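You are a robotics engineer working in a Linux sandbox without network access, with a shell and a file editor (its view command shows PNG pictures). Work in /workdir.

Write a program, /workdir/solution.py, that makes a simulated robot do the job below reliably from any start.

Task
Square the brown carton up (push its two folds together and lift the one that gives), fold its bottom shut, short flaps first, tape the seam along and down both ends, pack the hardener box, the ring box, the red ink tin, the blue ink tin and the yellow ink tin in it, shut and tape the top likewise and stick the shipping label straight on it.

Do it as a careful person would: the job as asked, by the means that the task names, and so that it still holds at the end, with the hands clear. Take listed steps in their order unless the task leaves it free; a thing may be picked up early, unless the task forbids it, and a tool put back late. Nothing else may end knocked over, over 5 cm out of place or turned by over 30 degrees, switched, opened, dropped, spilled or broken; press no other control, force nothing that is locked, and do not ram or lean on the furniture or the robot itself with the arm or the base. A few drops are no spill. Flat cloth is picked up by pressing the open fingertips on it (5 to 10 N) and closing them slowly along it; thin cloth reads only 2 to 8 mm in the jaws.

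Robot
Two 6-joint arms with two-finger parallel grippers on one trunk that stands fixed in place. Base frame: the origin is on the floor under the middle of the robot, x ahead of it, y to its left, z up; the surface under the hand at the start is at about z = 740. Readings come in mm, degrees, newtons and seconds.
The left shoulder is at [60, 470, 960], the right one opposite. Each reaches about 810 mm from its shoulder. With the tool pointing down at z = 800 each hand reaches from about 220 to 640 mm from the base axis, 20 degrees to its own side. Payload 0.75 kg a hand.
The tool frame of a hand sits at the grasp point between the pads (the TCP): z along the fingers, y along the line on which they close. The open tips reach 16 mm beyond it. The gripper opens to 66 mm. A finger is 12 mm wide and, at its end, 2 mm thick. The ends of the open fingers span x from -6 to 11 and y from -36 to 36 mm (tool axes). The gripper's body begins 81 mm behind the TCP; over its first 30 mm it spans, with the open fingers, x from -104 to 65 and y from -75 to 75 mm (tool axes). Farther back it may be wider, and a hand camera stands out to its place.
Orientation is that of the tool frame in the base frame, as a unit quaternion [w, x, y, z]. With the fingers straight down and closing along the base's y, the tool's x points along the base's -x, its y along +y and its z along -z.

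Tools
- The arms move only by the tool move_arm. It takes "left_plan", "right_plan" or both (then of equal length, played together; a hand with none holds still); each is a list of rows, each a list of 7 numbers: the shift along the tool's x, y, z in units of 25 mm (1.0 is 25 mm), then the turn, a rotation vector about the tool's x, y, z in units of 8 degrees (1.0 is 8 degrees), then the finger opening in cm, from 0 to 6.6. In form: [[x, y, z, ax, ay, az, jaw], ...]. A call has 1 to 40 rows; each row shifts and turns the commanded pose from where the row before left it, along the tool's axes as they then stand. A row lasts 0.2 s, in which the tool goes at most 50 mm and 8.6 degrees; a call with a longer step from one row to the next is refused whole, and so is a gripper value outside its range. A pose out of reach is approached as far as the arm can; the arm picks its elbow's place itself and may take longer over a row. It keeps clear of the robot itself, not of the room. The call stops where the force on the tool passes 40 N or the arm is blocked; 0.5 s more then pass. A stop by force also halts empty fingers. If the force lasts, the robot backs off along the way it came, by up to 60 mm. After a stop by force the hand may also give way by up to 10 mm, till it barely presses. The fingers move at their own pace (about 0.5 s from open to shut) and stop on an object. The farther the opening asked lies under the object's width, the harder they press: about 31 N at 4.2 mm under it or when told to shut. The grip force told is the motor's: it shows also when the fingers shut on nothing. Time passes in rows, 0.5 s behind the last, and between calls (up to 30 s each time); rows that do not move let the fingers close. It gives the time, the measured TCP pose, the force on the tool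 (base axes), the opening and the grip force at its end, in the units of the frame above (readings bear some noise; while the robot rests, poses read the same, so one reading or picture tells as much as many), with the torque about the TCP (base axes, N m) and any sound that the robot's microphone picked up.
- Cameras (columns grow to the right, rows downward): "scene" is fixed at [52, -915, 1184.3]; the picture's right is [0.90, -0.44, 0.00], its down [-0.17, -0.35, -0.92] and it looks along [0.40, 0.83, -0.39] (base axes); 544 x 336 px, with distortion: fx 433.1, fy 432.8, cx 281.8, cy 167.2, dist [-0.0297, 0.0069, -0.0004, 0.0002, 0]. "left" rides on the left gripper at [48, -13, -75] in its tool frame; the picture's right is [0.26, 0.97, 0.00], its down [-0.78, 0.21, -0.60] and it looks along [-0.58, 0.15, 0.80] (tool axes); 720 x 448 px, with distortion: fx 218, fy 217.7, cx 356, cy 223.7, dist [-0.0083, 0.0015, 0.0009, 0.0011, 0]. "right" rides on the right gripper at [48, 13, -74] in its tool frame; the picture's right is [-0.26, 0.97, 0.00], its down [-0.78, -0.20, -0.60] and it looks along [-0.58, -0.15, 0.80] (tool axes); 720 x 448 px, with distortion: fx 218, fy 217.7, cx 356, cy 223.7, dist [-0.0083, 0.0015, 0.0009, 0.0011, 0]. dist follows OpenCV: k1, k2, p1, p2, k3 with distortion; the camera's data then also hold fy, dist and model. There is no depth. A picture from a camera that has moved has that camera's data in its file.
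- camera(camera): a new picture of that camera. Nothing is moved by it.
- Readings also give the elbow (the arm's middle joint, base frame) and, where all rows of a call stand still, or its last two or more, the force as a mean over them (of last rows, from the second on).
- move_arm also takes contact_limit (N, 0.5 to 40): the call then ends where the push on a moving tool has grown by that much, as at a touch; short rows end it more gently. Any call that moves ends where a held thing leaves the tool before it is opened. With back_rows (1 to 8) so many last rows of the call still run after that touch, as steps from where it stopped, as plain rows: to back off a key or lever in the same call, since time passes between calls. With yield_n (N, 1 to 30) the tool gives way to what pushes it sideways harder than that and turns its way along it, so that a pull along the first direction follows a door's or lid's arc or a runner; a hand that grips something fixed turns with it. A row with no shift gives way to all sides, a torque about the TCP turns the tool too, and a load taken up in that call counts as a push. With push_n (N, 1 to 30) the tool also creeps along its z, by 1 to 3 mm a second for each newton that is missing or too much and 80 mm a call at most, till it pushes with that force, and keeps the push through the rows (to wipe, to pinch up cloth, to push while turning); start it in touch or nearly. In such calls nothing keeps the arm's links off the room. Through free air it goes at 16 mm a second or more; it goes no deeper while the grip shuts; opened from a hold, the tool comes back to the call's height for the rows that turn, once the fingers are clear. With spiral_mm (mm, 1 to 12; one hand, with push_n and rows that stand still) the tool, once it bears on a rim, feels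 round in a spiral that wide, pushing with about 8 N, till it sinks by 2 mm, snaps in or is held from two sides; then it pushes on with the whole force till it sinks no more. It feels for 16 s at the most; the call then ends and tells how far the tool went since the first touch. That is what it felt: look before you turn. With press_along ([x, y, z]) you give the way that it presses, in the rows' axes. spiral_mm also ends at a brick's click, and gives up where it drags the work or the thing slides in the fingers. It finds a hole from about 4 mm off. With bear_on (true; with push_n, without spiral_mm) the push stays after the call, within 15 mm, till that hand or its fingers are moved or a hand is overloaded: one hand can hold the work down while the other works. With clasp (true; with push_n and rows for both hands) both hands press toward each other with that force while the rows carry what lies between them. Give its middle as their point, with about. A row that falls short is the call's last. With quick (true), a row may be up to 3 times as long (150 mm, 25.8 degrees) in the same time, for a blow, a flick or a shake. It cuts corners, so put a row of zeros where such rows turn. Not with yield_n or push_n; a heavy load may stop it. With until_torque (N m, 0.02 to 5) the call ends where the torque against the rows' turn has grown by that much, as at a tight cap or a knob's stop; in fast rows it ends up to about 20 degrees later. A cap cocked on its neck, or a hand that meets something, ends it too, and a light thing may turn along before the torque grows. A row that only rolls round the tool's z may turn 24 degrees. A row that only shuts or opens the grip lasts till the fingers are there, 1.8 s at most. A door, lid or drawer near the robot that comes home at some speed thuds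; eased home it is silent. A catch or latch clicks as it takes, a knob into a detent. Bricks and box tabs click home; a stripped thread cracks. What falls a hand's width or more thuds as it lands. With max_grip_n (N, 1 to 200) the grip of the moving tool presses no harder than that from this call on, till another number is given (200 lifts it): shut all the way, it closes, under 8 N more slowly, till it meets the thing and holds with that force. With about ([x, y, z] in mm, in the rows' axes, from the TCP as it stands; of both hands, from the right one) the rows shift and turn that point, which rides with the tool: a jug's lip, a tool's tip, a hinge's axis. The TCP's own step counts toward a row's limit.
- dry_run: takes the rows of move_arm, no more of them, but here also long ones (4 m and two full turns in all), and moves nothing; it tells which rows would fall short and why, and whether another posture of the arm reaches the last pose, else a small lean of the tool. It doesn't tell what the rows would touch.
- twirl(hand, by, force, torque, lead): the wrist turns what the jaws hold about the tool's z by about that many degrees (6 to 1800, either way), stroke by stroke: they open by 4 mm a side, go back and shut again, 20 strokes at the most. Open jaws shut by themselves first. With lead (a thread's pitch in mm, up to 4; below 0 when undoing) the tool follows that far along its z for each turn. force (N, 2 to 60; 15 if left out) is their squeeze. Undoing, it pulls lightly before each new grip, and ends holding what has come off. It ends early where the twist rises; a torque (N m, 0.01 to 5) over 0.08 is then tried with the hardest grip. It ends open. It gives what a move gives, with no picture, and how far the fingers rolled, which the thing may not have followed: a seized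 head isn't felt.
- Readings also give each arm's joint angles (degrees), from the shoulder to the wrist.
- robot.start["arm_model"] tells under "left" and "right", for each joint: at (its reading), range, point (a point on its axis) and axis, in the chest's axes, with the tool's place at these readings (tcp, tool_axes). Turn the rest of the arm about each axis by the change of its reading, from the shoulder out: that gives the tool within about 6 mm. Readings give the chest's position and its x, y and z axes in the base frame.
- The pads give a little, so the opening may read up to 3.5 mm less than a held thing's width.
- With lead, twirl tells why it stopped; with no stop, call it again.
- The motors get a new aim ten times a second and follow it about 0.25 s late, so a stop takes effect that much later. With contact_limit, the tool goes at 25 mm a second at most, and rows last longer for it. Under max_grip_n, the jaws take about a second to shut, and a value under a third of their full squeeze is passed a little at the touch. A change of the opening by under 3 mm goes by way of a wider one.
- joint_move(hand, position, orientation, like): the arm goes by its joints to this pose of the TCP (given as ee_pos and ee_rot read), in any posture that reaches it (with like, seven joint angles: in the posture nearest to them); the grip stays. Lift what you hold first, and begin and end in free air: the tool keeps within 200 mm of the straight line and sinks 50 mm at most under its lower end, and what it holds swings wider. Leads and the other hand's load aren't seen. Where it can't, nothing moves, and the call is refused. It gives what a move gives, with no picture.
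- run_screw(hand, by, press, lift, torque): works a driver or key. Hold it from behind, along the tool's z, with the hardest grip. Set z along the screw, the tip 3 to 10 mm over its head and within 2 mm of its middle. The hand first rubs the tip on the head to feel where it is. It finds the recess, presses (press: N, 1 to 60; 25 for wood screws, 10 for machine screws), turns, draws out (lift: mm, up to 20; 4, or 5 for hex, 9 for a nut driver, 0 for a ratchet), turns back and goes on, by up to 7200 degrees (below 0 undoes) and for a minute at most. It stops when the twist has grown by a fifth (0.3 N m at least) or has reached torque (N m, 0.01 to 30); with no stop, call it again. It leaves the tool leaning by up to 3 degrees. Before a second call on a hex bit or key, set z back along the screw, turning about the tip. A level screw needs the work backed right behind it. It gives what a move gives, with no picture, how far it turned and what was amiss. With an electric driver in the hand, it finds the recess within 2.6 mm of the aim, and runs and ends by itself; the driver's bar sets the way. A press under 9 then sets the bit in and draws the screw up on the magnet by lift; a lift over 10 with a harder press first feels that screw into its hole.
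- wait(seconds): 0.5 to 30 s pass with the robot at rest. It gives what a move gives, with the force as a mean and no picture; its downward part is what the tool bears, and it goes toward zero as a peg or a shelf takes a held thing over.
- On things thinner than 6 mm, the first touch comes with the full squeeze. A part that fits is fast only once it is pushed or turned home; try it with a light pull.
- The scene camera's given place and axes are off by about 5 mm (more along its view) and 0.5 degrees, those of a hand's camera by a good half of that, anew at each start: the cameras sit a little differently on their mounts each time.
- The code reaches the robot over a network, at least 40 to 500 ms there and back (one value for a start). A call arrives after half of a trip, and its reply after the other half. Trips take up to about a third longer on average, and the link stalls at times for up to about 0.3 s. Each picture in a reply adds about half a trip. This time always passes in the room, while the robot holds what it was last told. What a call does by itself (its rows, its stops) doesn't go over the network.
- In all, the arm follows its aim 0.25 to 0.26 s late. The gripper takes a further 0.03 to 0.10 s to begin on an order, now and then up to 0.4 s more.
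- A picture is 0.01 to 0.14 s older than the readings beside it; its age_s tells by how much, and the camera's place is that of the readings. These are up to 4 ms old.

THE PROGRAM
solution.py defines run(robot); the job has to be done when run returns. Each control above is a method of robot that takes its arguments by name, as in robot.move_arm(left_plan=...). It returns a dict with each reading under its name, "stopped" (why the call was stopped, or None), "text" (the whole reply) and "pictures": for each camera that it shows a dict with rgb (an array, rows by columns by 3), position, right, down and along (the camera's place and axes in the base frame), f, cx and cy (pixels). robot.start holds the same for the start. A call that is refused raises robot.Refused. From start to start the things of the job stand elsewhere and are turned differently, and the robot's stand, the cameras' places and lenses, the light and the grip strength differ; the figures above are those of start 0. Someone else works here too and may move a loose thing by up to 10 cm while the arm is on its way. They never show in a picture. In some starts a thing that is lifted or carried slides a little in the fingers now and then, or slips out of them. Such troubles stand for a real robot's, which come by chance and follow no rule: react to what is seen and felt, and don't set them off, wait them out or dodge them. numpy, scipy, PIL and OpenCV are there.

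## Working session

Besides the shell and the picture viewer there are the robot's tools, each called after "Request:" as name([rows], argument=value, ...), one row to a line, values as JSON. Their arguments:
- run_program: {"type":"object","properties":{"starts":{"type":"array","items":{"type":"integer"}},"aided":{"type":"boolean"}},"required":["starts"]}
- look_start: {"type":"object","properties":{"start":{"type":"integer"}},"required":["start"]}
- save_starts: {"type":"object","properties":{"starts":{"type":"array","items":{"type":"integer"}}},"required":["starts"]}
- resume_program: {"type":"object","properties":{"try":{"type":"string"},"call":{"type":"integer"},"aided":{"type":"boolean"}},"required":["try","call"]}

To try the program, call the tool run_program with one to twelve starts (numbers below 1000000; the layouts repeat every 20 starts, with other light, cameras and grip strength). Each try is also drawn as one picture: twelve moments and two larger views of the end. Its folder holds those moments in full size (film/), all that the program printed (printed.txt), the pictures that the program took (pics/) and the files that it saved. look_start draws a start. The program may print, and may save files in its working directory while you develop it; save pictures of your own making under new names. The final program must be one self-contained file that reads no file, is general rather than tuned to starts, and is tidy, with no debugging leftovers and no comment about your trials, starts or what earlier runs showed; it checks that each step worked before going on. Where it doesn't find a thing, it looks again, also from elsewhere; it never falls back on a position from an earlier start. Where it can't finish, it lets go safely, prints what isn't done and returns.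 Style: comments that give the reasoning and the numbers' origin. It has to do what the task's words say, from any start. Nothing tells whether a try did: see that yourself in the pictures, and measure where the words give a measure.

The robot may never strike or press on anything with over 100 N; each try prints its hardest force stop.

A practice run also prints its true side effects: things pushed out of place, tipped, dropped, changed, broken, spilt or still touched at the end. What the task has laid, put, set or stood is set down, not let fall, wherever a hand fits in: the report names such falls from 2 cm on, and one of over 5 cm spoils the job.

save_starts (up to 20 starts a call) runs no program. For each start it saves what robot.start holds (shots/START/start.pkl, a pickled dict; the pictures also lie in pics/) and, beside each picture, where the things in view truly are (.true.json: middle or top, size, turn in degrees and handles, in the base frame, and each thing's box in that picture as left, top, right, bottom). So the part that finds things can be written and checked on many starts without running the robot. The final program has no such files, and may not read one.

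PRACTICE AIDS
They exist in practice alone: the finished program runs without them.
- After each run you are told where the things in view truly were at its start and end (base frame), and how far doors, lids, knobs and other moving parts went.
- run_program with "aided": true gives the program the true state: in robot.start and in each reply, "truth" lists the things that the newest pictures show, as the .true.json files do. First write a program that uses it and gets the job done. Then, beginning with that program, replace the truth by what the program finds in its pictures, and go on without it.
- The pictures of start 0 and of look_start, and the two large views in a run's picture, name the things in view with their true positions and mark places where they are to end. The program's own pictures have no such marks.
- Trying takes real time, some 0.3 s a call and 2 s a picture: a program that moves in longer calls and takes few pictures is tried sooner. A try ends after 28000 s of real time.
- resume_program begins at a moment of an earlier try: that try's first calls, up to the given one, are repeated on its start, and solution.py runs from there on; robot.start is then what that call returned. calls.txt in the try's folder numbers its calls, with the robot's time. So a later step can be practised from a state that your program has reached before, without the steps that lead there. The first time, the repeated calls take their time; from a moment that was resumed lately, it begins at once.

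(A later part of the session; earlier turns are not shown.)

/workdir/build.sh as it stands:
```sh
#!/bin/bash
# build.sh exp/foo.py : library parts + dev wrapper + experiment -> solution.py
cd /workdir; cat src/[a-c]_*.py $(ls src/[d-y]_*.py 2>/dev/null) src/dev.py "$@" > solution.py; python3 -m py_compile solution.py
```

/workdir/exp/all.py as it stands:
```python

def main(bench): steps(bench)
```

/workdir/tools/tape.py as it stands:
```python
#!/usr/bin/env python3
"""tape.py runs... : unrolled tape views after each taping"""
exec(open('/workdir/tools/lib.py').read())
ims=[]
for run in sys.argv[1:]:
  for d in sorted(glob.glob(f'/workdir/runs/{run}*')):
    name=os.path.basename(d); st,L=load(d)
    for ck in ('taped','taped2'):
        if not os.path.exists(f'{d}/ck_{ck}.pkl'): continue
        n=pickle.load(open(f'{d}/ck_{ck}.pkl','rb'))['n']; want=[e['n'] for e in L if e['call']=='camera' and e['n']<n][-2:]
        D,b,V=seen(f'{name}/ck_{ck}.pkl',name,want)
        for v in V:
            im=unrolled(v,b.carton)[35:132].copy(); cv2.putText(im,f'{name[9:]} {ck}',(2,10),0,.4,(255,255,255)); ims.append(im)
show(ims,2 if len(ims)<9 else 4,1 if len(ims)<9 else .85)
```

View /workdir/tmp/m.png

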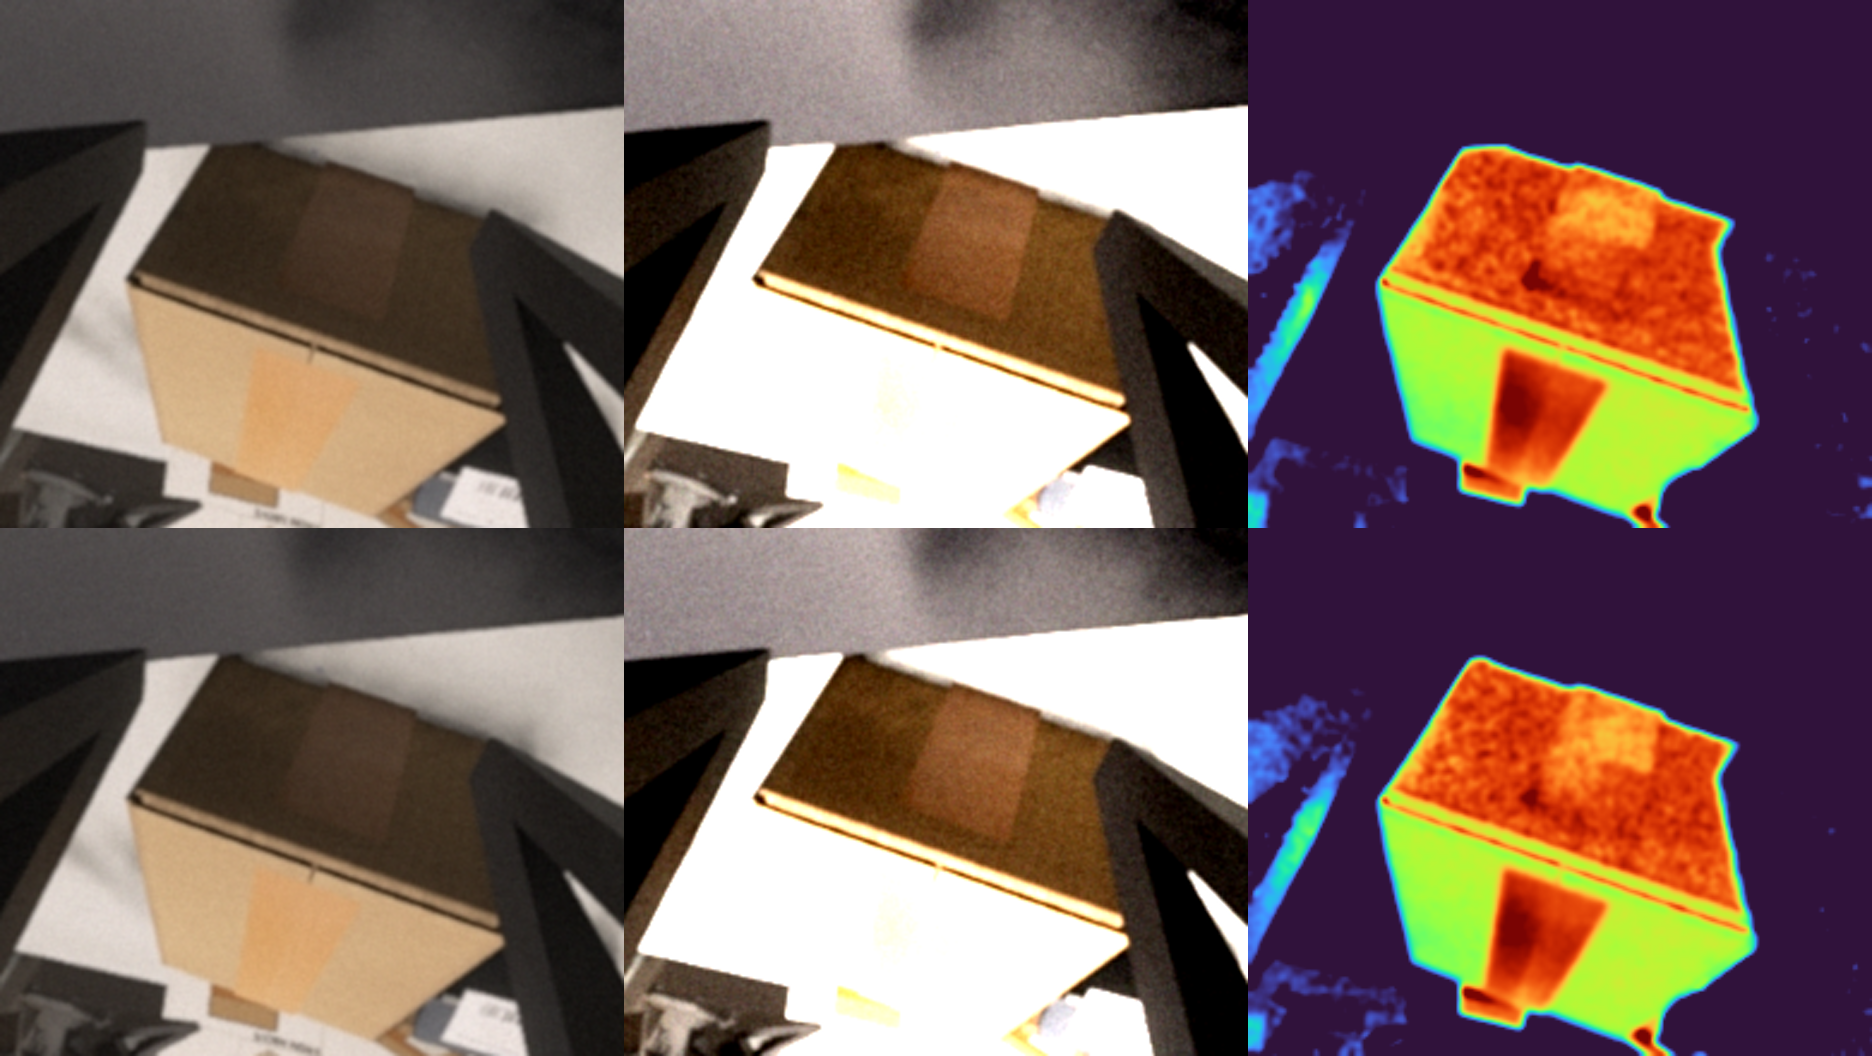

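```bash
cd /workdir; sed -n 1,100p src/m_tape.py; ./build.sh exp/all.py
```

```text
# ----------------------------------------------------------------------------------------------
# Taping. The right hand runs the gun up the +x end wall, along the seam and down the other end.
# ----------------------------------------------------------------------------------------------

FIRST_TAIL, LAST_TAIL = 54.0, 64.0          # how far under the top the roller starts and ends
# The handle's elevation at the first end, on top and at the other end, where the blade would meet
# the wall from 46 degrees on.
STEEP, UPRIGHT, TRAILING = 87.0, 78.0, 34.0
PRIED = 1.1     # degrees that the gun turns in the jaws for each newton that it pushes on a wall
SIDE_X, TOP_Z = HALF_LENGTH + ROLLER_RADIUS, HALF_HEIGHT + ROLLER_RADIUS


def gun_at(carton, x, z, elevation):
    """The gun with its roller's middle over the seam, its handle raised on the leading side."""
    return carton.pose @ touching(vec(x, 0, z), axes(-Y, X * cos(elevation) - Z * sin(elevation)), ROLLER)


def hand_at(carton, grip, x, z, elevation, push=0):
    push = push + np.zeros(3)
    return Press(gun_at(carton, x, z, elevation) @ grip.turned(rot_z(PRIED * push[0])), carton.pose.R @ push)


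def across_seam(carton, height):
    """The open fingers, one on each long flap, near the end that is taped last."""
    return carton.pose @ touching(vec(-70, 0, HALF_HEIGHT + height), attitude(33, 180, 180), TOE)


def beside_seam(carton, height):
    return carton.pose @ touching(vec(-20, 60, HALF_HEIGHT + height), attitude(33, 90, 270), HEEL)


def taping_room(bench, carton, grip):
    rig, blocks, low = bench.rig, bench.blocks(bench.carton, bench.gun), HALF_HEIGHT - LAST_TAIL
    stroke = [(SIDE_X + 35, low, STEEP), (SIDE_X, HALF_HEIGHT - 12, STEEP - 4, -6 * X),
              (SIDE_X + 5, TOP_Z + 15, STEEP - 4), (0, TOP_Z, UPRIGHT), (-100, TOP_Z, 70),
              (-SIDE_X - 8, TOP_Z, TRAILING), (-SIDE_X, low, TRAILING, 6 * X), (-SIDE_X - 25, low, 80)]
    room, q = ease(rig.right, [hand_at(carton, grip, *spot) for spot in stroke], blocks, 22, gun_balls(grip))
    holding = [across_seam(carton, 70), across_seam(carton, 0), beside_seam(carton, 30)]
    return min(room, ease(rig.left, holding, blocks)[0]), q


def taping_place(bench, carton):
    """Once it stands on its bottom, the carton is also to be labelled there."""
    options = []
    for place in product(range(325, 410, 15), range(-120, -55, 15), (-22, -28, -34, -40)):
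        carton = carton.at(*place)
        room = min(footing(bench, carton), pinch_plan(bench, [carton])[0] + 5,
                   *(taping_room(bench, carton, grip)[0] for grip in GUN_SWUNG[::2]))
        options.append((room - np.linalg.norm(place - vec(365, -85, -26)) / 15, vec(*place)))
    if carton.on_its_bottom:
        options = [(min(room, label_plan(bench, carton.but(upper=[90] * 4).at(*place))[0]) + room / 20, place)
                   for room, place in options if room > -5]
    return best(options, "tape the carton", -5)[0]


def hold_down(rig, pose, heights):
    """The left hand comes down on pose(height), harder and harder."""
    rig.work(left=[Press(pose(height), -push * Z) for height, push in heights])


def roll(bench, *spots, step=6):
    """Take the roller through spots: x, z, elevation and push, in the carton's frame. Gives what
    was heard on the way."""
    rig, carton = bench.rig, bench.carton.but(pose=bench.carton.pose.moved(-bench.gun_shift))
    rig.heard = ""
    stopped = rig.move(right=[hand_at(carton, bench.gun_grip, *spot) for spot in spots],
                       step=step, turn=min(step / 2, 3))
    tell(str(np.round(spots[-1][:3])))
    if not holds_gun(rig.right):
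        raise Slipped(bench.gun)
    if stopped:
        raise Trouble(f"the tape gun was stopped ({stopped})")
    return rig.heard


def tape_aside(view, points, across):
    """How far the middle of the 48 mm wide tape lies to the side of some points; 0 if it is not seen."""
    aside = np.arange(-55, 56.0)
    tape = sample(view.paint("tape"), view.project(points + aside[:, None, None] * across)).mean(1)
    width = aside[tape > max(tape.max() / 2, 0.08)]
    note("tape aside", (float(tape.max()), len(width), width.mean() if len(width) else 0))
    return across * (width.mean() if 38 < len(width) < 58 else 0)


def sight_roller(bench):
    """The roller must keep within 15 mm of the seam's line. Beyond the last edge, the left camera
    has both close by: the tape that lies on the seam, and the tape on the roller."""
    rig, carton, across = bench.rig, bench.carton, bench.carton.pose.R[:, 1]
    view, gun = rig.look("left"), (rig.right.pose @ bench.gun_grip.inv()).moved(bench.gun_shift)
    laid = carton.pose @ np.array([(x - HALF_LENGTH, 0, HALF_HEIGHT) for x in range(6, 26, 4)])
    bench.carton = carton.but(pose=carton.pose.moved(tape_aside(view, laid, across)))
    bench.gun_shift = bench.gun_shift + tape_aside(view, gun @ drum(0, 0, ROLLER_RADIUS, ROLLER[2:]), across)


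def along_wall(bench, end, *spots):
    """Roll between two depths under the top, at their elevations. Till two stretches of tape are
    heard in a row it is tried again: harder, farther down and to either side. Gives whether they
    were, and joined to the rest."""
```

Request:
run_program(starts=[167,147])

```text
start 167: the program ran to its end; ended at 1553 s after 800 calls; force stops 0; side effects: none; picture: runs/110_start167/film.png
truly, at the start (base frame, mm): brown carton middle [289.0, -205.0, 742.0], turned -62.0 degrees; hardener box middle [343.0, 114.0, 756.0], turned -18.0 degrees; brown carton inside top [249.0, -225.0, 823.0], turned -62.0 degrees; ring box middle [349.0, 8.0, 752.0], turned 50.0 degrees; ink tin middle [244.0, 2.0, 760.0], turned -32.0 degrees; ink tin middle [232.0, 141.0, 760.0], turned -4.0 degrees; ink tin middle [460.0, 165.0, 760.0], turned 34.0 degrees; shipping label middle [513.0, 24.0, 815.0], turned -104.0 degrees; brown carton back top flap middle [444.0, -304.0, 751.0], turned to 0.0 degrees (shut 90.0, open 0.0); brown carton right top flap middle [455.0, -332.0, 745.0], turned to -0.0 degrees (shut 90.0, open 0.0); brown carton back wall middle [363.0, -346.0, 751.0], turned to 178.0 degrees (shut 90.0, open 0.0); brown carton right wall middle [377.0, -373.0, 745.0], turned to 2.0 degrees (shut 90.0, open 0.0); brown carton front top flap middle [370.0, -162.0, 742.0], turned to 0.0 degrees (shut 90.0, open 0.0); brown carton left top flap middle [352.0, -137.0, 748.0], turned to 0.0 degrees (shut 90.0, open 0.0); label feeder middle [538.0, 18.0, 777.0], turned -104.0 degrees; brown carton back bottom flap middle [282.0, -389.0, 751.0], turned to 0.0 degrees (shut 90.0, open 0.0)
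truly, at the end (base frame, mm): brown carton middle [334.0, -165.0, 792.0], turned 154.0 degrees; shipping label middle [386.0, -53.0, 845.0], turned -116.0 degrees; brown carton front top flap middle [351.0, -128.0, 843.0], turned to 90.4 degrees (shut 90.0, open 0.0); brown carton left top flap middle [435.0, -122.0, 838.0], turned to 91.0 degrees (shut 90.0, open 0.0); brown carton back top flap middle [390.0, -55.0, 843.0], turned to 90.3 degrees (shut 90.0, open 0.0); brown carton right top flap middle [306.0, -61.0, 834.0], turned to 97.4 degrees (shut 90.0, open 0.0); brown carton left wall middle [471.0, -140.0, 792.0], turned to 90.8 degrees (shut 90.0, open 0.0); brown carton right wall middle [270.0, -43.0, 792.0], turned to 90.8 degrees (shut 90.0, open 0.0); brown carton back wall middle [407.0, -19.0, 792.0], turned to 89.2 degrees (shut 90.0, open 0.0); brown carton front bottom flap middle [351.0, -128.0, 742.0], turned to 90.0 degrees (shut 90.0, open 0.0); label feeder middle [538.0, 18.0, 777.0], turned -104.0 degrees
truly, parts that move: brown carton back top flap turns from 90 (shut) to 0 (open) degrees: 0 at the start, -55.4 to 90.6 on the way, 90.3 at the end; brown carton right top flap turns from 90 (shut) to 0 (open) degrees: -0 at the start, -0 to 160.8 on the way, 97.4 at the end; brown carton back wall turns from 90 (shut) to 0 (open) degrees: 178 at the start, 45 to 178 on the way, 89.2 at the end; brown carton right wall turns from 90 (shut) to 0 (open) degrees: 2 at the start, 2 to 135 on the way, 90.8 at the end; brown carton front top flap turns from 90 (shut) to 0 (open) degrees: 0 at the start, -52.4 to 90.7 on the way, 90.4 at the end; brown carton left top flap turns from 90 (shut) to 0 (open) degrees: 0 at the start, 0 to 146.3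 on the way, 91 at the end; brown carton back bottom flap turns from 90 (shut) to 0 (open) degrees: 0 at the start, -1.4 to 90.6 on the way, 90 at the end; brown carton left wall turns from 90 (shut) to 0 (open) degrees: 2 at the start, 2 to 135 on the way, 90.8 at the end
Trouble: an arm was stopped on its way (stopped in row 21 (right hand): the held thing left the tool; the commanded pose is now the measured one).
done

start 147: the program ran to its end; ended at 1326 s after 654 calls; force stops 0; side effects: none; picture: runs/110_start147/film.png
truly, at the start (base frame, mm): brown carton middle [289.0, -205.0, 742.0], turned -62.0 degrees; hardener box middle [343.0, 114.0, 756.0], turned -18.0 degrees; brown carton inside top [249.0, -225.0, 823.0], turned -62.0 degrees; ring box middle [349.0, 8.0, 752.0], turned 50.0 degrees; ink tin middle [244.0, 2.0, 760.0], turned -32.0 degrees; ink tin middle [232.0, 141.0, 760.0], turned -4.0 degrees; ink tin middle [460.0, 165.0, 760.0], turned 34.0 degrees; shipping label middle [513.0, 24.0, 815.0], turned -104.0 degrees; brown carton back wall middle [363.0, -346.0, 751.0], turned to 178.0 degrees (shut 90.0, open 0.0); brown carton back top flap middle [444.0, -304.0, 751.0], turned to 0.0 degrees (shut 90.0, open 0.0); brown carton back bottom flap middle [282.0, -389.0, 751.0], turned to 0.0 degrees (shut 90.0, open 0.0); brown carton front top flap middle [370.0, -162.0, 742.0], turned to 0.0 degrees (shut 90.0, open 0.0); brown carton left wall middle [275.0, -178.0, 748.0], turned to 2.0 degrees (shut 90.0, open 0.0); brown carton left top flap middle [352.0, -137.0, 748.0], turned to 0.0 degrees (shut 90.0, open 0.0); brown carton front bottom flap middle [208.0, -247.0, 742.0], turned to 0.0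 degrees (shut 90.0, open 0.0); label feeder middle [538.0, 18.0, 777.0], turned -104.0 degrees
truly, at the end (base frame, mm): brown carton middle [321.0, -159.0, 792.0], turned 152.0 degrees; shipping label middle [378.0, -47.0, 845.0], turned -117.0 degrees; brown carton front top flap middle [340.0, -123.0, 843.0], turned to 90.4 degrees (shut 90.0, open 0.0); brown carton left top flap middle [422.0, -119.0, 838.0], turned to 91.9 degrees (shut 90.0, open 0.0); brown carton back top flap middle [378.0, -50.0, 843.0], turned to 90.4 degrees (shut 90.0, open 0.0); brown carton right top flap middle [296.0, -53.0, 835.0], turned to 95.6 degrees (shut 90.0, open 0.0); brown carton left wall middle [459.0, -138.0, 792.0], turned to 90.0 degrees (shut 90.0, open 0.0); brown carton right wall middle [260.0, -35.0, 792.0], turned to 90.0 degrees (shut 90.0, open 0.0); brown carton back wall middle [397.0, -14.0, 792.0], turned to 90.0 degrees (shut 90.0, open 0.0); label feeder middle [538.0, 18.0, 777.0], turned -104.0 degrees
truly, parts that move: brown carton back wall turns from 90 (shut) to 0 (open) degrees: 178 at the start, 45 to 178 on the way, 90 at the end; brown carton back top flap turns from 90 (shut) to 0 (open) degrees: 0 at the start, -54 to 90.6 on the way, 90.4 at the end; brown carton back bottom flap turns from 90 (shut) to 0 (open) degrees: 0 at the start, -1.4 to 90.8 on the way, 90 at the end; brown carton front top flap turns from 90 (shut) to 0 (open) degrees: 0 at the start, -52.1 to 90.6 on the way, 90.4 at the end; brown carton left wall turns from 90 (shut) to 0 (open) degrees: 2 at the start, 2 to 135 on the way, 90 at the end; brown carton left top flap turns from 90 (shut) to 0 (open) degrees: 0 at the start, 0 to 146.4 on the way, 91.9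 at the end; brown carton front bottom flap turns from 90 (shut) to 0 (open) degrees: 0 at the start, -0.9 to 90.7 on the way, 90 at the end; brown carton left bottom flap turns from 90 (shut) to 0 (open) degrees: 0 at the start, 0 to 163.7 on the way, 89.7 at the end
done
```

```bash
cd /workdir && grep -n -i "heard\|CHECKPOINT\|snap\|Trouble" runs/110_start167/dev.txt | tail -60; python3 tools/tape.py 110 2>&1 | tail -30
```

```text
4:[25 43s] CHECKPOINT survey wall=64
30:[117 212s] CHECKPOINT clear wall=174
51:[148 285s] CHECKPOINT square wall=240
62:[173 340s] CHECKPOINT stood wall=285
76:[192 379s] CHECKPOINT short wall=321
98:[221 425s] CHECKPOINT long wall=357
109:[254 483s] heard rip
112:[256 487s] heard snap
115:[259 495s] heard rip
121:[267 509s] heard rip, rip, rip
123:[268 514s] heard rip
127:[272 524s] heard rip, rip, rip, rip
129:[273 530s] heard rip
135:[280 538s] heard rip
137:[281 542s] heard rip
140:[283 550s] heard snap
143:[286 562s] heard thud
144:[286 562s] TROUBLE line  done tape_end put_gun_back travel follow <run_path>.Trouble: an arm was stopped on its way (stopped in row 21 (right hand): the held thing left the tool; the commanded pose is now the measured one)
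170:[345 670s] CHECKPOINT taped wall=576
181:[371 753s] CHECKPOINT upright wall=651
196:[394 795s] CHECKPOINT flared wall=680
267:[524 1010s] CHECKPOINT packed wall=840
282:[544 1053s] CHECKPOINT short2 wall=885
307:[576 1102s] CHECKPOINT long2 wall=923
317:[608 1154s] heard rip
319:[609 1158s] heard snap, rip
322:[611 1163s] heard snap
324:[614 1168s] heard rip
326:[615 1172s] heard rip, snap, rip
332:[623 1186s] heard rip, rip, rip
334:[624 1191s] heard rip
338:[628 1201s] heard rip, rip, rip
345:[636 1215s] heard snap, rip
347:[637 1219s] heard rip, snap, rip
350:[639 1227s] heard snap
377:[698 1333s] heard rip
379:[699 1337s] heard snap, rip
382:[701 1341s] heard snap
384:[704 1346s] heard rip
386:[705 1350s] heard rip, snap, rip
392:[713 1364s] heard rip, rip, rip
394:[714 1370s] heard rip
398:[718 1379s] heard rip, rip, rip
400:[719 1385s] heard rip
406:[726 1394s] heard rip
408:[727 1397s] heard rip, snap, rip
411:[729 1405s] heard snap
427:[751 1451s] CHECKPOINT taped2 wall=1263
436:[786 1516s] CHECKPOINT label wall=1323
443:[800 1551s] CHECKPOINT pressed wall=1348
444:[800 1551s] CHECKPOINT tidy wall=1348
```

```bash
cd /workdir && cat src/m_tape.py
```

```text
# ----------------------------------------------------------------------------------------------
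# Taping. The right hand runs the gun up the +x end wall, along the seam and down the other end.
# ----------------------------------------------------------------------------------------------

FIRST_TAIL, LAST_TAIL = 54.0, 64.0          # how far under the top the roller starts and ends
# The handle's elevation at the first end, on top and at the other end, where the blade would meet
# the wall from 46 degrees on.
STEEP, UPRIGHT, TRAILING = 87.0, 78.0, 34.0
PRIED = 1.1     # degrees that the gun turns in the jaws for each newton that it pushes on a wall
SIDE_X, TOP_Z = HALF_LENGTH + ROLLER_RADIUS, HALF_HEIGHT + ROLLER_RADIUS


def gun_at(carton, x, z, elevation):
    """The gun with its roller's middle over the seam, its handle raised on the leading side."""
    return carton.pose @ touching(vec(x, 0, z), axes(-Y, X * cos(elevation) - Z * sin(elevation)), ROLLER)


def hand_at(carton, grip, x, z, elevation, push=0):
    push = push + np.zeros(3)
    return Press(gun_at(carton, x, z, elevation) @ grip.turned(rot_z(PRIED * push[0])), carton.pose.R @ push)


def across_seam(carton, height):
    """The open fingers, one on each long flap, near the end that is taped last."""
    return carton.pose @ touching(vec(-70, 0, HALF_HEIGHT + height), attitude(33, 180, 180), TOE)


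def beside_seam(carton, height):
    return carton.pose @ touching(vec(-20, 60, HALF_HEIGHT + height), attitude(33, 90, 270), HEEL)


def taping_room(bench, carton, grip):
    rig, blocks, low = bench.rig, bench.blocks(bench.carton, bench.gun), HALF_HEIGHT - LAST_TAIL
    stroke = [(SIDE_X + 35, low, STEEP), (SIDE_X, HALF_HEIGHT - 12, STEEP - 4, -6 * X),
              (SIDE_X + 5, TOP_Z + 15, STEEP - 4), (0, TOP_Z, UPRIGHT), (-100, TOP_Z, 70),
              (-SIDE_X - 8, TOP_Z, TRAILING), (-SIDE_X, low, TRAILING, 6 * X), (-SIDE_X - 25, low, 80)]
    room, q = ease(rig.right, [hand_at(carton, grip, *spot) for spot in stroke], blocks, 22, gun_balls(grip))
    holding = [across_seam(carton, 70), across_seam(carton, 0), beside_seam(carton, 30)]
    return min(room, ease(rig.left, holding, blocks)[0]), q


def taping_place(bench, carton):
    """Once it stands on its bottom, the carton is also to be labelled there."""
    options = []
    for place in product(range(325, 410, 15), range(-120, -55, 15), (-22, -28, -34, -40)):
        carton = carton.at(*place)
        room = min(footing(bench, carton), pinch_plan(bench, [carton])[0] + 5,
                   *(taping_room(bench, carton, grip)[0] for grip in GUN_SWUNG[::2]))
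        options.append((room - np.linalg.norm(place - vec(365, -85, -26)) / 15, vec(*place)))
    if carton.on_its_bottom:
        options = [(min(room, label_plan(bench, carton.but(upper=[90] * 4).at(*place))[0]) + room / 20, place)
                   for room, place in options if room > -5]
    return best(options, "tape the carton", -5)[0]


def hold_down(rig, pose, heights):
    """The left hand comes down on pose(height), harder and harder."""
    rig.work(left=[Press(pose(height), -push * Z) for height, push in heights])


def roll(bench, *spots, step=6):
    """Take the roller through spots: x, z, elevation and push, in the carton's frame. Gives what
    was heard on the way."""
    rig, carton = bench.rig, bench.carton.but(pose=bench.carton.pose.moved(-bench.gun_shift))
    rig.heard = ""
    stopped = rig.move(right=[hand_at(carton, bench.gun_grip, *spot) for spot in spots],
                       step=step, turn=min(step / 2, 3))
    tell(str(np.round(spots[-1][:3])))
    if not holds_gun(rig.right):
        raise Slipped(bench.gun)
    if stopped:
        raise Trouble(f"the tape gun was stopped ({stopped})")
    return rig.heard


def tape_aside(view, points, across):
    """How far the middle of the 48 mm wide tape lies to the side of some points; 0 if it is not seen."""
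    aside = np.arange(-55, 56.0)
    tape = sample(view.paint("tape"), view.project(points + aside[:, None, None] * across)).mean(1)
    width = aside[tape > max(tape.max() / 2, 0.08)]
    note("tape aside", (float(tape.max()), len(width), width.mean() if len(width) else 0))
    return across * (width.mean() if 38 < len(width) < 58 else 0)


def sight_roller(bench):
    """The roller must keep within 15 mm of the seam's line. Beyond the last edge, the left camera
    has both close by: the tape that lies on the seam, and the tape on the roller."""
    rig, carton, across = bench.rig, bench.carton, bench.carton.pose.R[:, 1]
    view, gun = rig.look("left"), (rig.right.pose @ bench.gun_grip.inv()).moved(bench.gun_shift)
    laid = carton.pose @ np.array([(x - HALF_LENGTH, 0, HALF_HEIGHT) for x in range(6, 26, 4)])
    bench.carton = carton.but(pose=carton.pose.moved(tape_aside(view, laid, across)))
    bench.gun_shift = bench.gun_shift + tape_aside(view, gun @ drum(0, 0, ROLLER_RADIUS, ROLLER[2:]), across)


def along_wall(bench, end, *spots):
    """Roll between two depths under the top, at their elevations. Till two stretches of tape are
    heard in a row it is tried again: harder, farther down and to either side. Gives whether they
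    were, and joined to the rest."""
    heard, shift = "", bench.gun_shift
    for push, deeper, aside in ((6, 1, 0), (7.5, 1.15, 0), (8.5, 1.2, -12), (8.5, 1.2, 12)):
        bench.gun_shift = shift + aside * bench.carton.pose.R[:, 1]
        start, finish = ((HALF_HEIGHT - deeper * depth, elevation) for depth, elevation in spots)
        roll(bench, (end * (SIDE_X + 7), *start))
        bench.rig.settle(bench.rig.right)
        heard += roll(bench, (end * SIDE_X, *start, -end * push * X), step=3)
        heard += roll(bench, (end * SIDE_X, *finish, -end * push * X), step=3)
        heard += roll(bench, (end * (SIDE_X + 2), *finish), step=3)
        if re.search(r"rip\W*rip", heard):
            return not heard.startswith("snap")
    return False


def tape_seam(bench):
    """The tape sticks only where the roller presses it with over 3 N, and is then heard ripping
    off the roll. The roller would catch on the flaps' cut ends, so it goes round both edges in the
    air, which draws the tape tight over them. Notes whether tape was heard on both end walls."""
    rig, carton, left, right = bench.rig, bench.carton, bench.rig.left, bench.rig.right
    low, inner = HALF_HEIGHT - LAST_TAIL, HALF_LENGTH - 12
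    left.jaw, bench.gun_shift = OPEN, np.zeros(3)
    q = taping_room(bench, carton, bench.gun_grip)[1]
    travel(rig, bench.blocks(bench.gun), left=across_seam(carton, 85), right=q - right.error(q))
    if not bench.carton_stayed():
        return
    rig.move(left=across_seam(carton, 68), step=9)
    rig.settle(left, within=1, tries=3)
    hold_down(rig, lambda height: across_seam(carton, height), ((50, 0), (35, 2), (18, 7), (0, 15)))
    sight_gun(bench, ("scene", "left"))
    if gun_slid(bench)[2] > 14:
        raise Trouble("the tape gun has slid to the fingertips")
    first = along_wall(bench, 1, (FIRST_TAIL, STEEP), (13, STEEP - 4))
    roll(bench, (SIDE_X + 2, TOP_Z + 10, STEEP - 4), (inner, TOP_Z + 10, UPRIGHT))
    sight_gun(bench, ("scene", "left"))
    roll(bench, (inner, TOP_Z + 6, UPRIGHT))
    rig.settle(right)
    roll(bench, (inner, TOP_Z, UPRIGHT, -10 * Z), (15, TOP_Z, UPRIGHT, -10 * Z))
    # The roller and the tape now keep the flaps shut, while the left hand makes way.
    rig.move(left=[across_seam(carton, 0), across_seam(carton, 25), beside_seam(carton, 25)], step=15)
    hold_down(rig, lambda height: beside_seam(carton, height), ((10, 0), (0, 15)))
    sight_gun(bench)
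    roll(bench, (-inner - 6, TOP_Z, 66, -10 * Z))
    roll(bench, (-inner - 6, TOP_Z + 6, 66), (-SIDE_X - 8, TOP_Z + 2, TRAILING))
    sight_gun(bench, ("scene",))
    sight_roller(bench)
    last = along_wall(bench, -1, (20, TRAILING), (LAST_TAIL, TRAILING))
    # Tipped up and drawn away, the gun parts the tape.
    roll(bench, (-SIDE_X - 30, low, 65), (-SIDE_X - 70, HALF_HEIGHT, 80), (-SIDE_X - 60, TOP_Z + 55, 80), step=10)
    rig.move(left=[beside_seam(carton, 0), beside_seam(carton, 60)], step=15)
    bench.carton, bench.tails_heard = carton.but(upper=[90] * 4), first and last
    # It leaves over the clear table; by the joints alone it would swing high and wide.
    weight = right.goal @ right.load_point
    rig.move(right=right.goal.moved(0.6 * (bench.gun_home @ GUN_WEIGHT - weight) * (1, 1, 0)), step=22)


def tape_share(carton, view, face, stretch):
    """On how much of a stretch along a face's x the view shows tape: some colour differs from
    the card's to both sides by 10 %. None if the view does not show the face."""
    along, across = np.meshgrid(np.arange(*stretch, 4.0), np.arange(-40, 41, 4.0))
    points = carton.pose @ face @ np.stack([along, across, 0 * along], -1)
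    pixels, off = view.project(points), np.abs(across[:, 0])
    facing = unit(view.pose.p - points.mean((0, 1))) @ (carton.pose @ face).R[:, 2]
    if facing < 0.3 or (view.inside(pixels) * sample(view.free, pixels)).mean() < 0.9:
        return None
    colours = np.log(sample(np.float32(view.rgb), pixels) + 2)
    contrast = np.abs(np.median(colours[off < 13], axis=0) - np.median(colours[off > 31], axis=0)).max(1)
    note("tape", (view.camera, facing, contrast[::1 + len(contrast) // 14] * 100))
    return np.mean(contrast > 0.1)


def tape_shown(bench):
    """Whether the long flaps stay shut with tape along their seam, and whether no end wall is seen
    without tape on its upper 45 mm. The seam is judged in the best view, since tape may glare."""
    rig, views = bench.rig, bench.views_round(bench.carton.pose.p)
    carton, ends, others = bench.sight_standing((1, 1, 15, 15), views), {}, None
    seam = max(tape_share(carton, view, Pose(HALF_HEIGHT * Z), (-100, 101)) or 0 for view in views)
    if min(carton.upper[2:]) < 70 or seam < 0.85:
        return False, False
    for side, k in END_OF.items():
        # Only between the fingers can a camera look so nearly level with the tool pointing down.
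        arm, wall = rig.arms[side], carton.wall(k)
        ends[side] = bench.viewpoint(arm, wall @ (25 * Z), wall.yaw, 55, 230, others, unit(-15 * Z - arm.eye.p))
        others = balls_of(arm, ends[side])
    travel(rig, bench.blocks(), **ends)
    downward = Pose((HALF_LENGTH, 0, HALF_HEIGHT), rot_y(90))
    tails = [tape_share(carton, rig.look(side), Pose(R=rot_z(180 * k)) @ downward, (9, 46))
             for side, k in END_OF.items()]
    return True, all(share is None or share > 0.45 for share in tails)       # glare may hide half of a tail
```

```bash
cd /workdir && grep -n "def tape_end" -A75 src/p_job.py
```

```text
24:def tape_end(bench):
25-    """The first strip counts if its two tails were both heard and seen, a later one if either."""
26-    first = True
27-    for _ in range(5):
28-        if bench.tails_heard is None:
29-            if taping_room(bench, bench.carton, GUN_SWUNG[1])[0] < -2:
30-                move_carton(bench, taping_place(bench, bench.carton))
31-            shut_long_flaps(bench)
32-            take_gun(bench)
33-            tape_seam(bench)
34-            put_gun_back(bench)
35-        if bench.tails_heard is not None:
36-            holding, seen = tape_shown(bench)
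37-            heard, bench.tails_heard = bench.tails_heard, None
38-            if holding and (heard and seen if first else heard or seen):
39-                return
40-            first = False
41-    raise Trouble("the tape does not hold the seam")
42-
43-
44-def tidy_up(bench):
45-    for _ in range(3):
46-        if bench.gun_hangs or bench.gun_fallen and not bench.rig.right.load:
47-            take_gun(bench)
48-        if not bench.rig.right.load:
49-            return
50-        put_gun_back(bench)
51-
52-
53-def let_go(bench):
54-    """After trouble: ease off, draw both hands up, and set down what they still hold."""
55-    rig = bench.rig
56-    for arm in rig.arms.values():
57-        arm.bias = np.zeros(6)
58-        if arm.held is None and not arm.load:
59-            arm.jaw = min(arm.width + 20, OPEN)
60-        with suppress(Trouble):
61-            rig.move(**{arm.side: arm.pose}, step=8)
62-            for _ in range(4):
63-                if gap_to_blocks(balls_of(arm), [TABLE_BLOCK, *bench.blocks(bench.gun)]) < 25:
64-                    rig.move(**{arm.side: arm.goal.ahead(-12).moved(30 * Z)}, step=10)
65-    for _ in range(3):      # a thing may slip again while it is being put down
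66-        with suppress(Trouble):
67-            if bench.in_hand and not lost(bench):
68-                put_aside(bench)
69-        with suppress(Trouble):
70-            if rig.right.load and not holds_gun(rig.right):
71-                find_fallen_gun(bench)
72-            if rig.right.load or bench.tails_heard is not None:
73-                tidy_up(bench)
74-        if not (bench.in_hand or rig.right.load):
75-            return
76-
77-
78-STEPS = [("finding the things", Bench.survey), ("making room", clear_space), ("squaring the carton up", square_up),
79-         ("turning its bottom up", stand_on_end), ("folding the bottom's short flaps", shut_short_flaps),
80-         ("folding its long flaps", shut_long_flaps), ("taping the bottom", tape_end),
81-         ("turning the carton upright", turn_upright), ("opening it wide", flare), ("packing the five items", pack),
82-         ("folding the top's short flaps", shut_short_flaps), ("folding its long flaps", shut_long_flaps),
83-         ("taping the top", tape_end), ("laying the label on", place_label), ("pressing it on straight", press_label),
84-         ("putting the tape gun back", tidy_up)]
85-
86-
87-def done(bench, step):
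88-    """Each step goes on from where things stand, so after trouble it can be tried again."""
89-    for _ in range(6):
90-        try:
91-            step(bench)
92-            return True
93-        except (Trouble, ValueError) as trouble:        # the latter from a fit to pictures that show nothing
94-            report(trouble)
95-            trace()
96-            let_go(bench)
97-    return False
98-
99-
```

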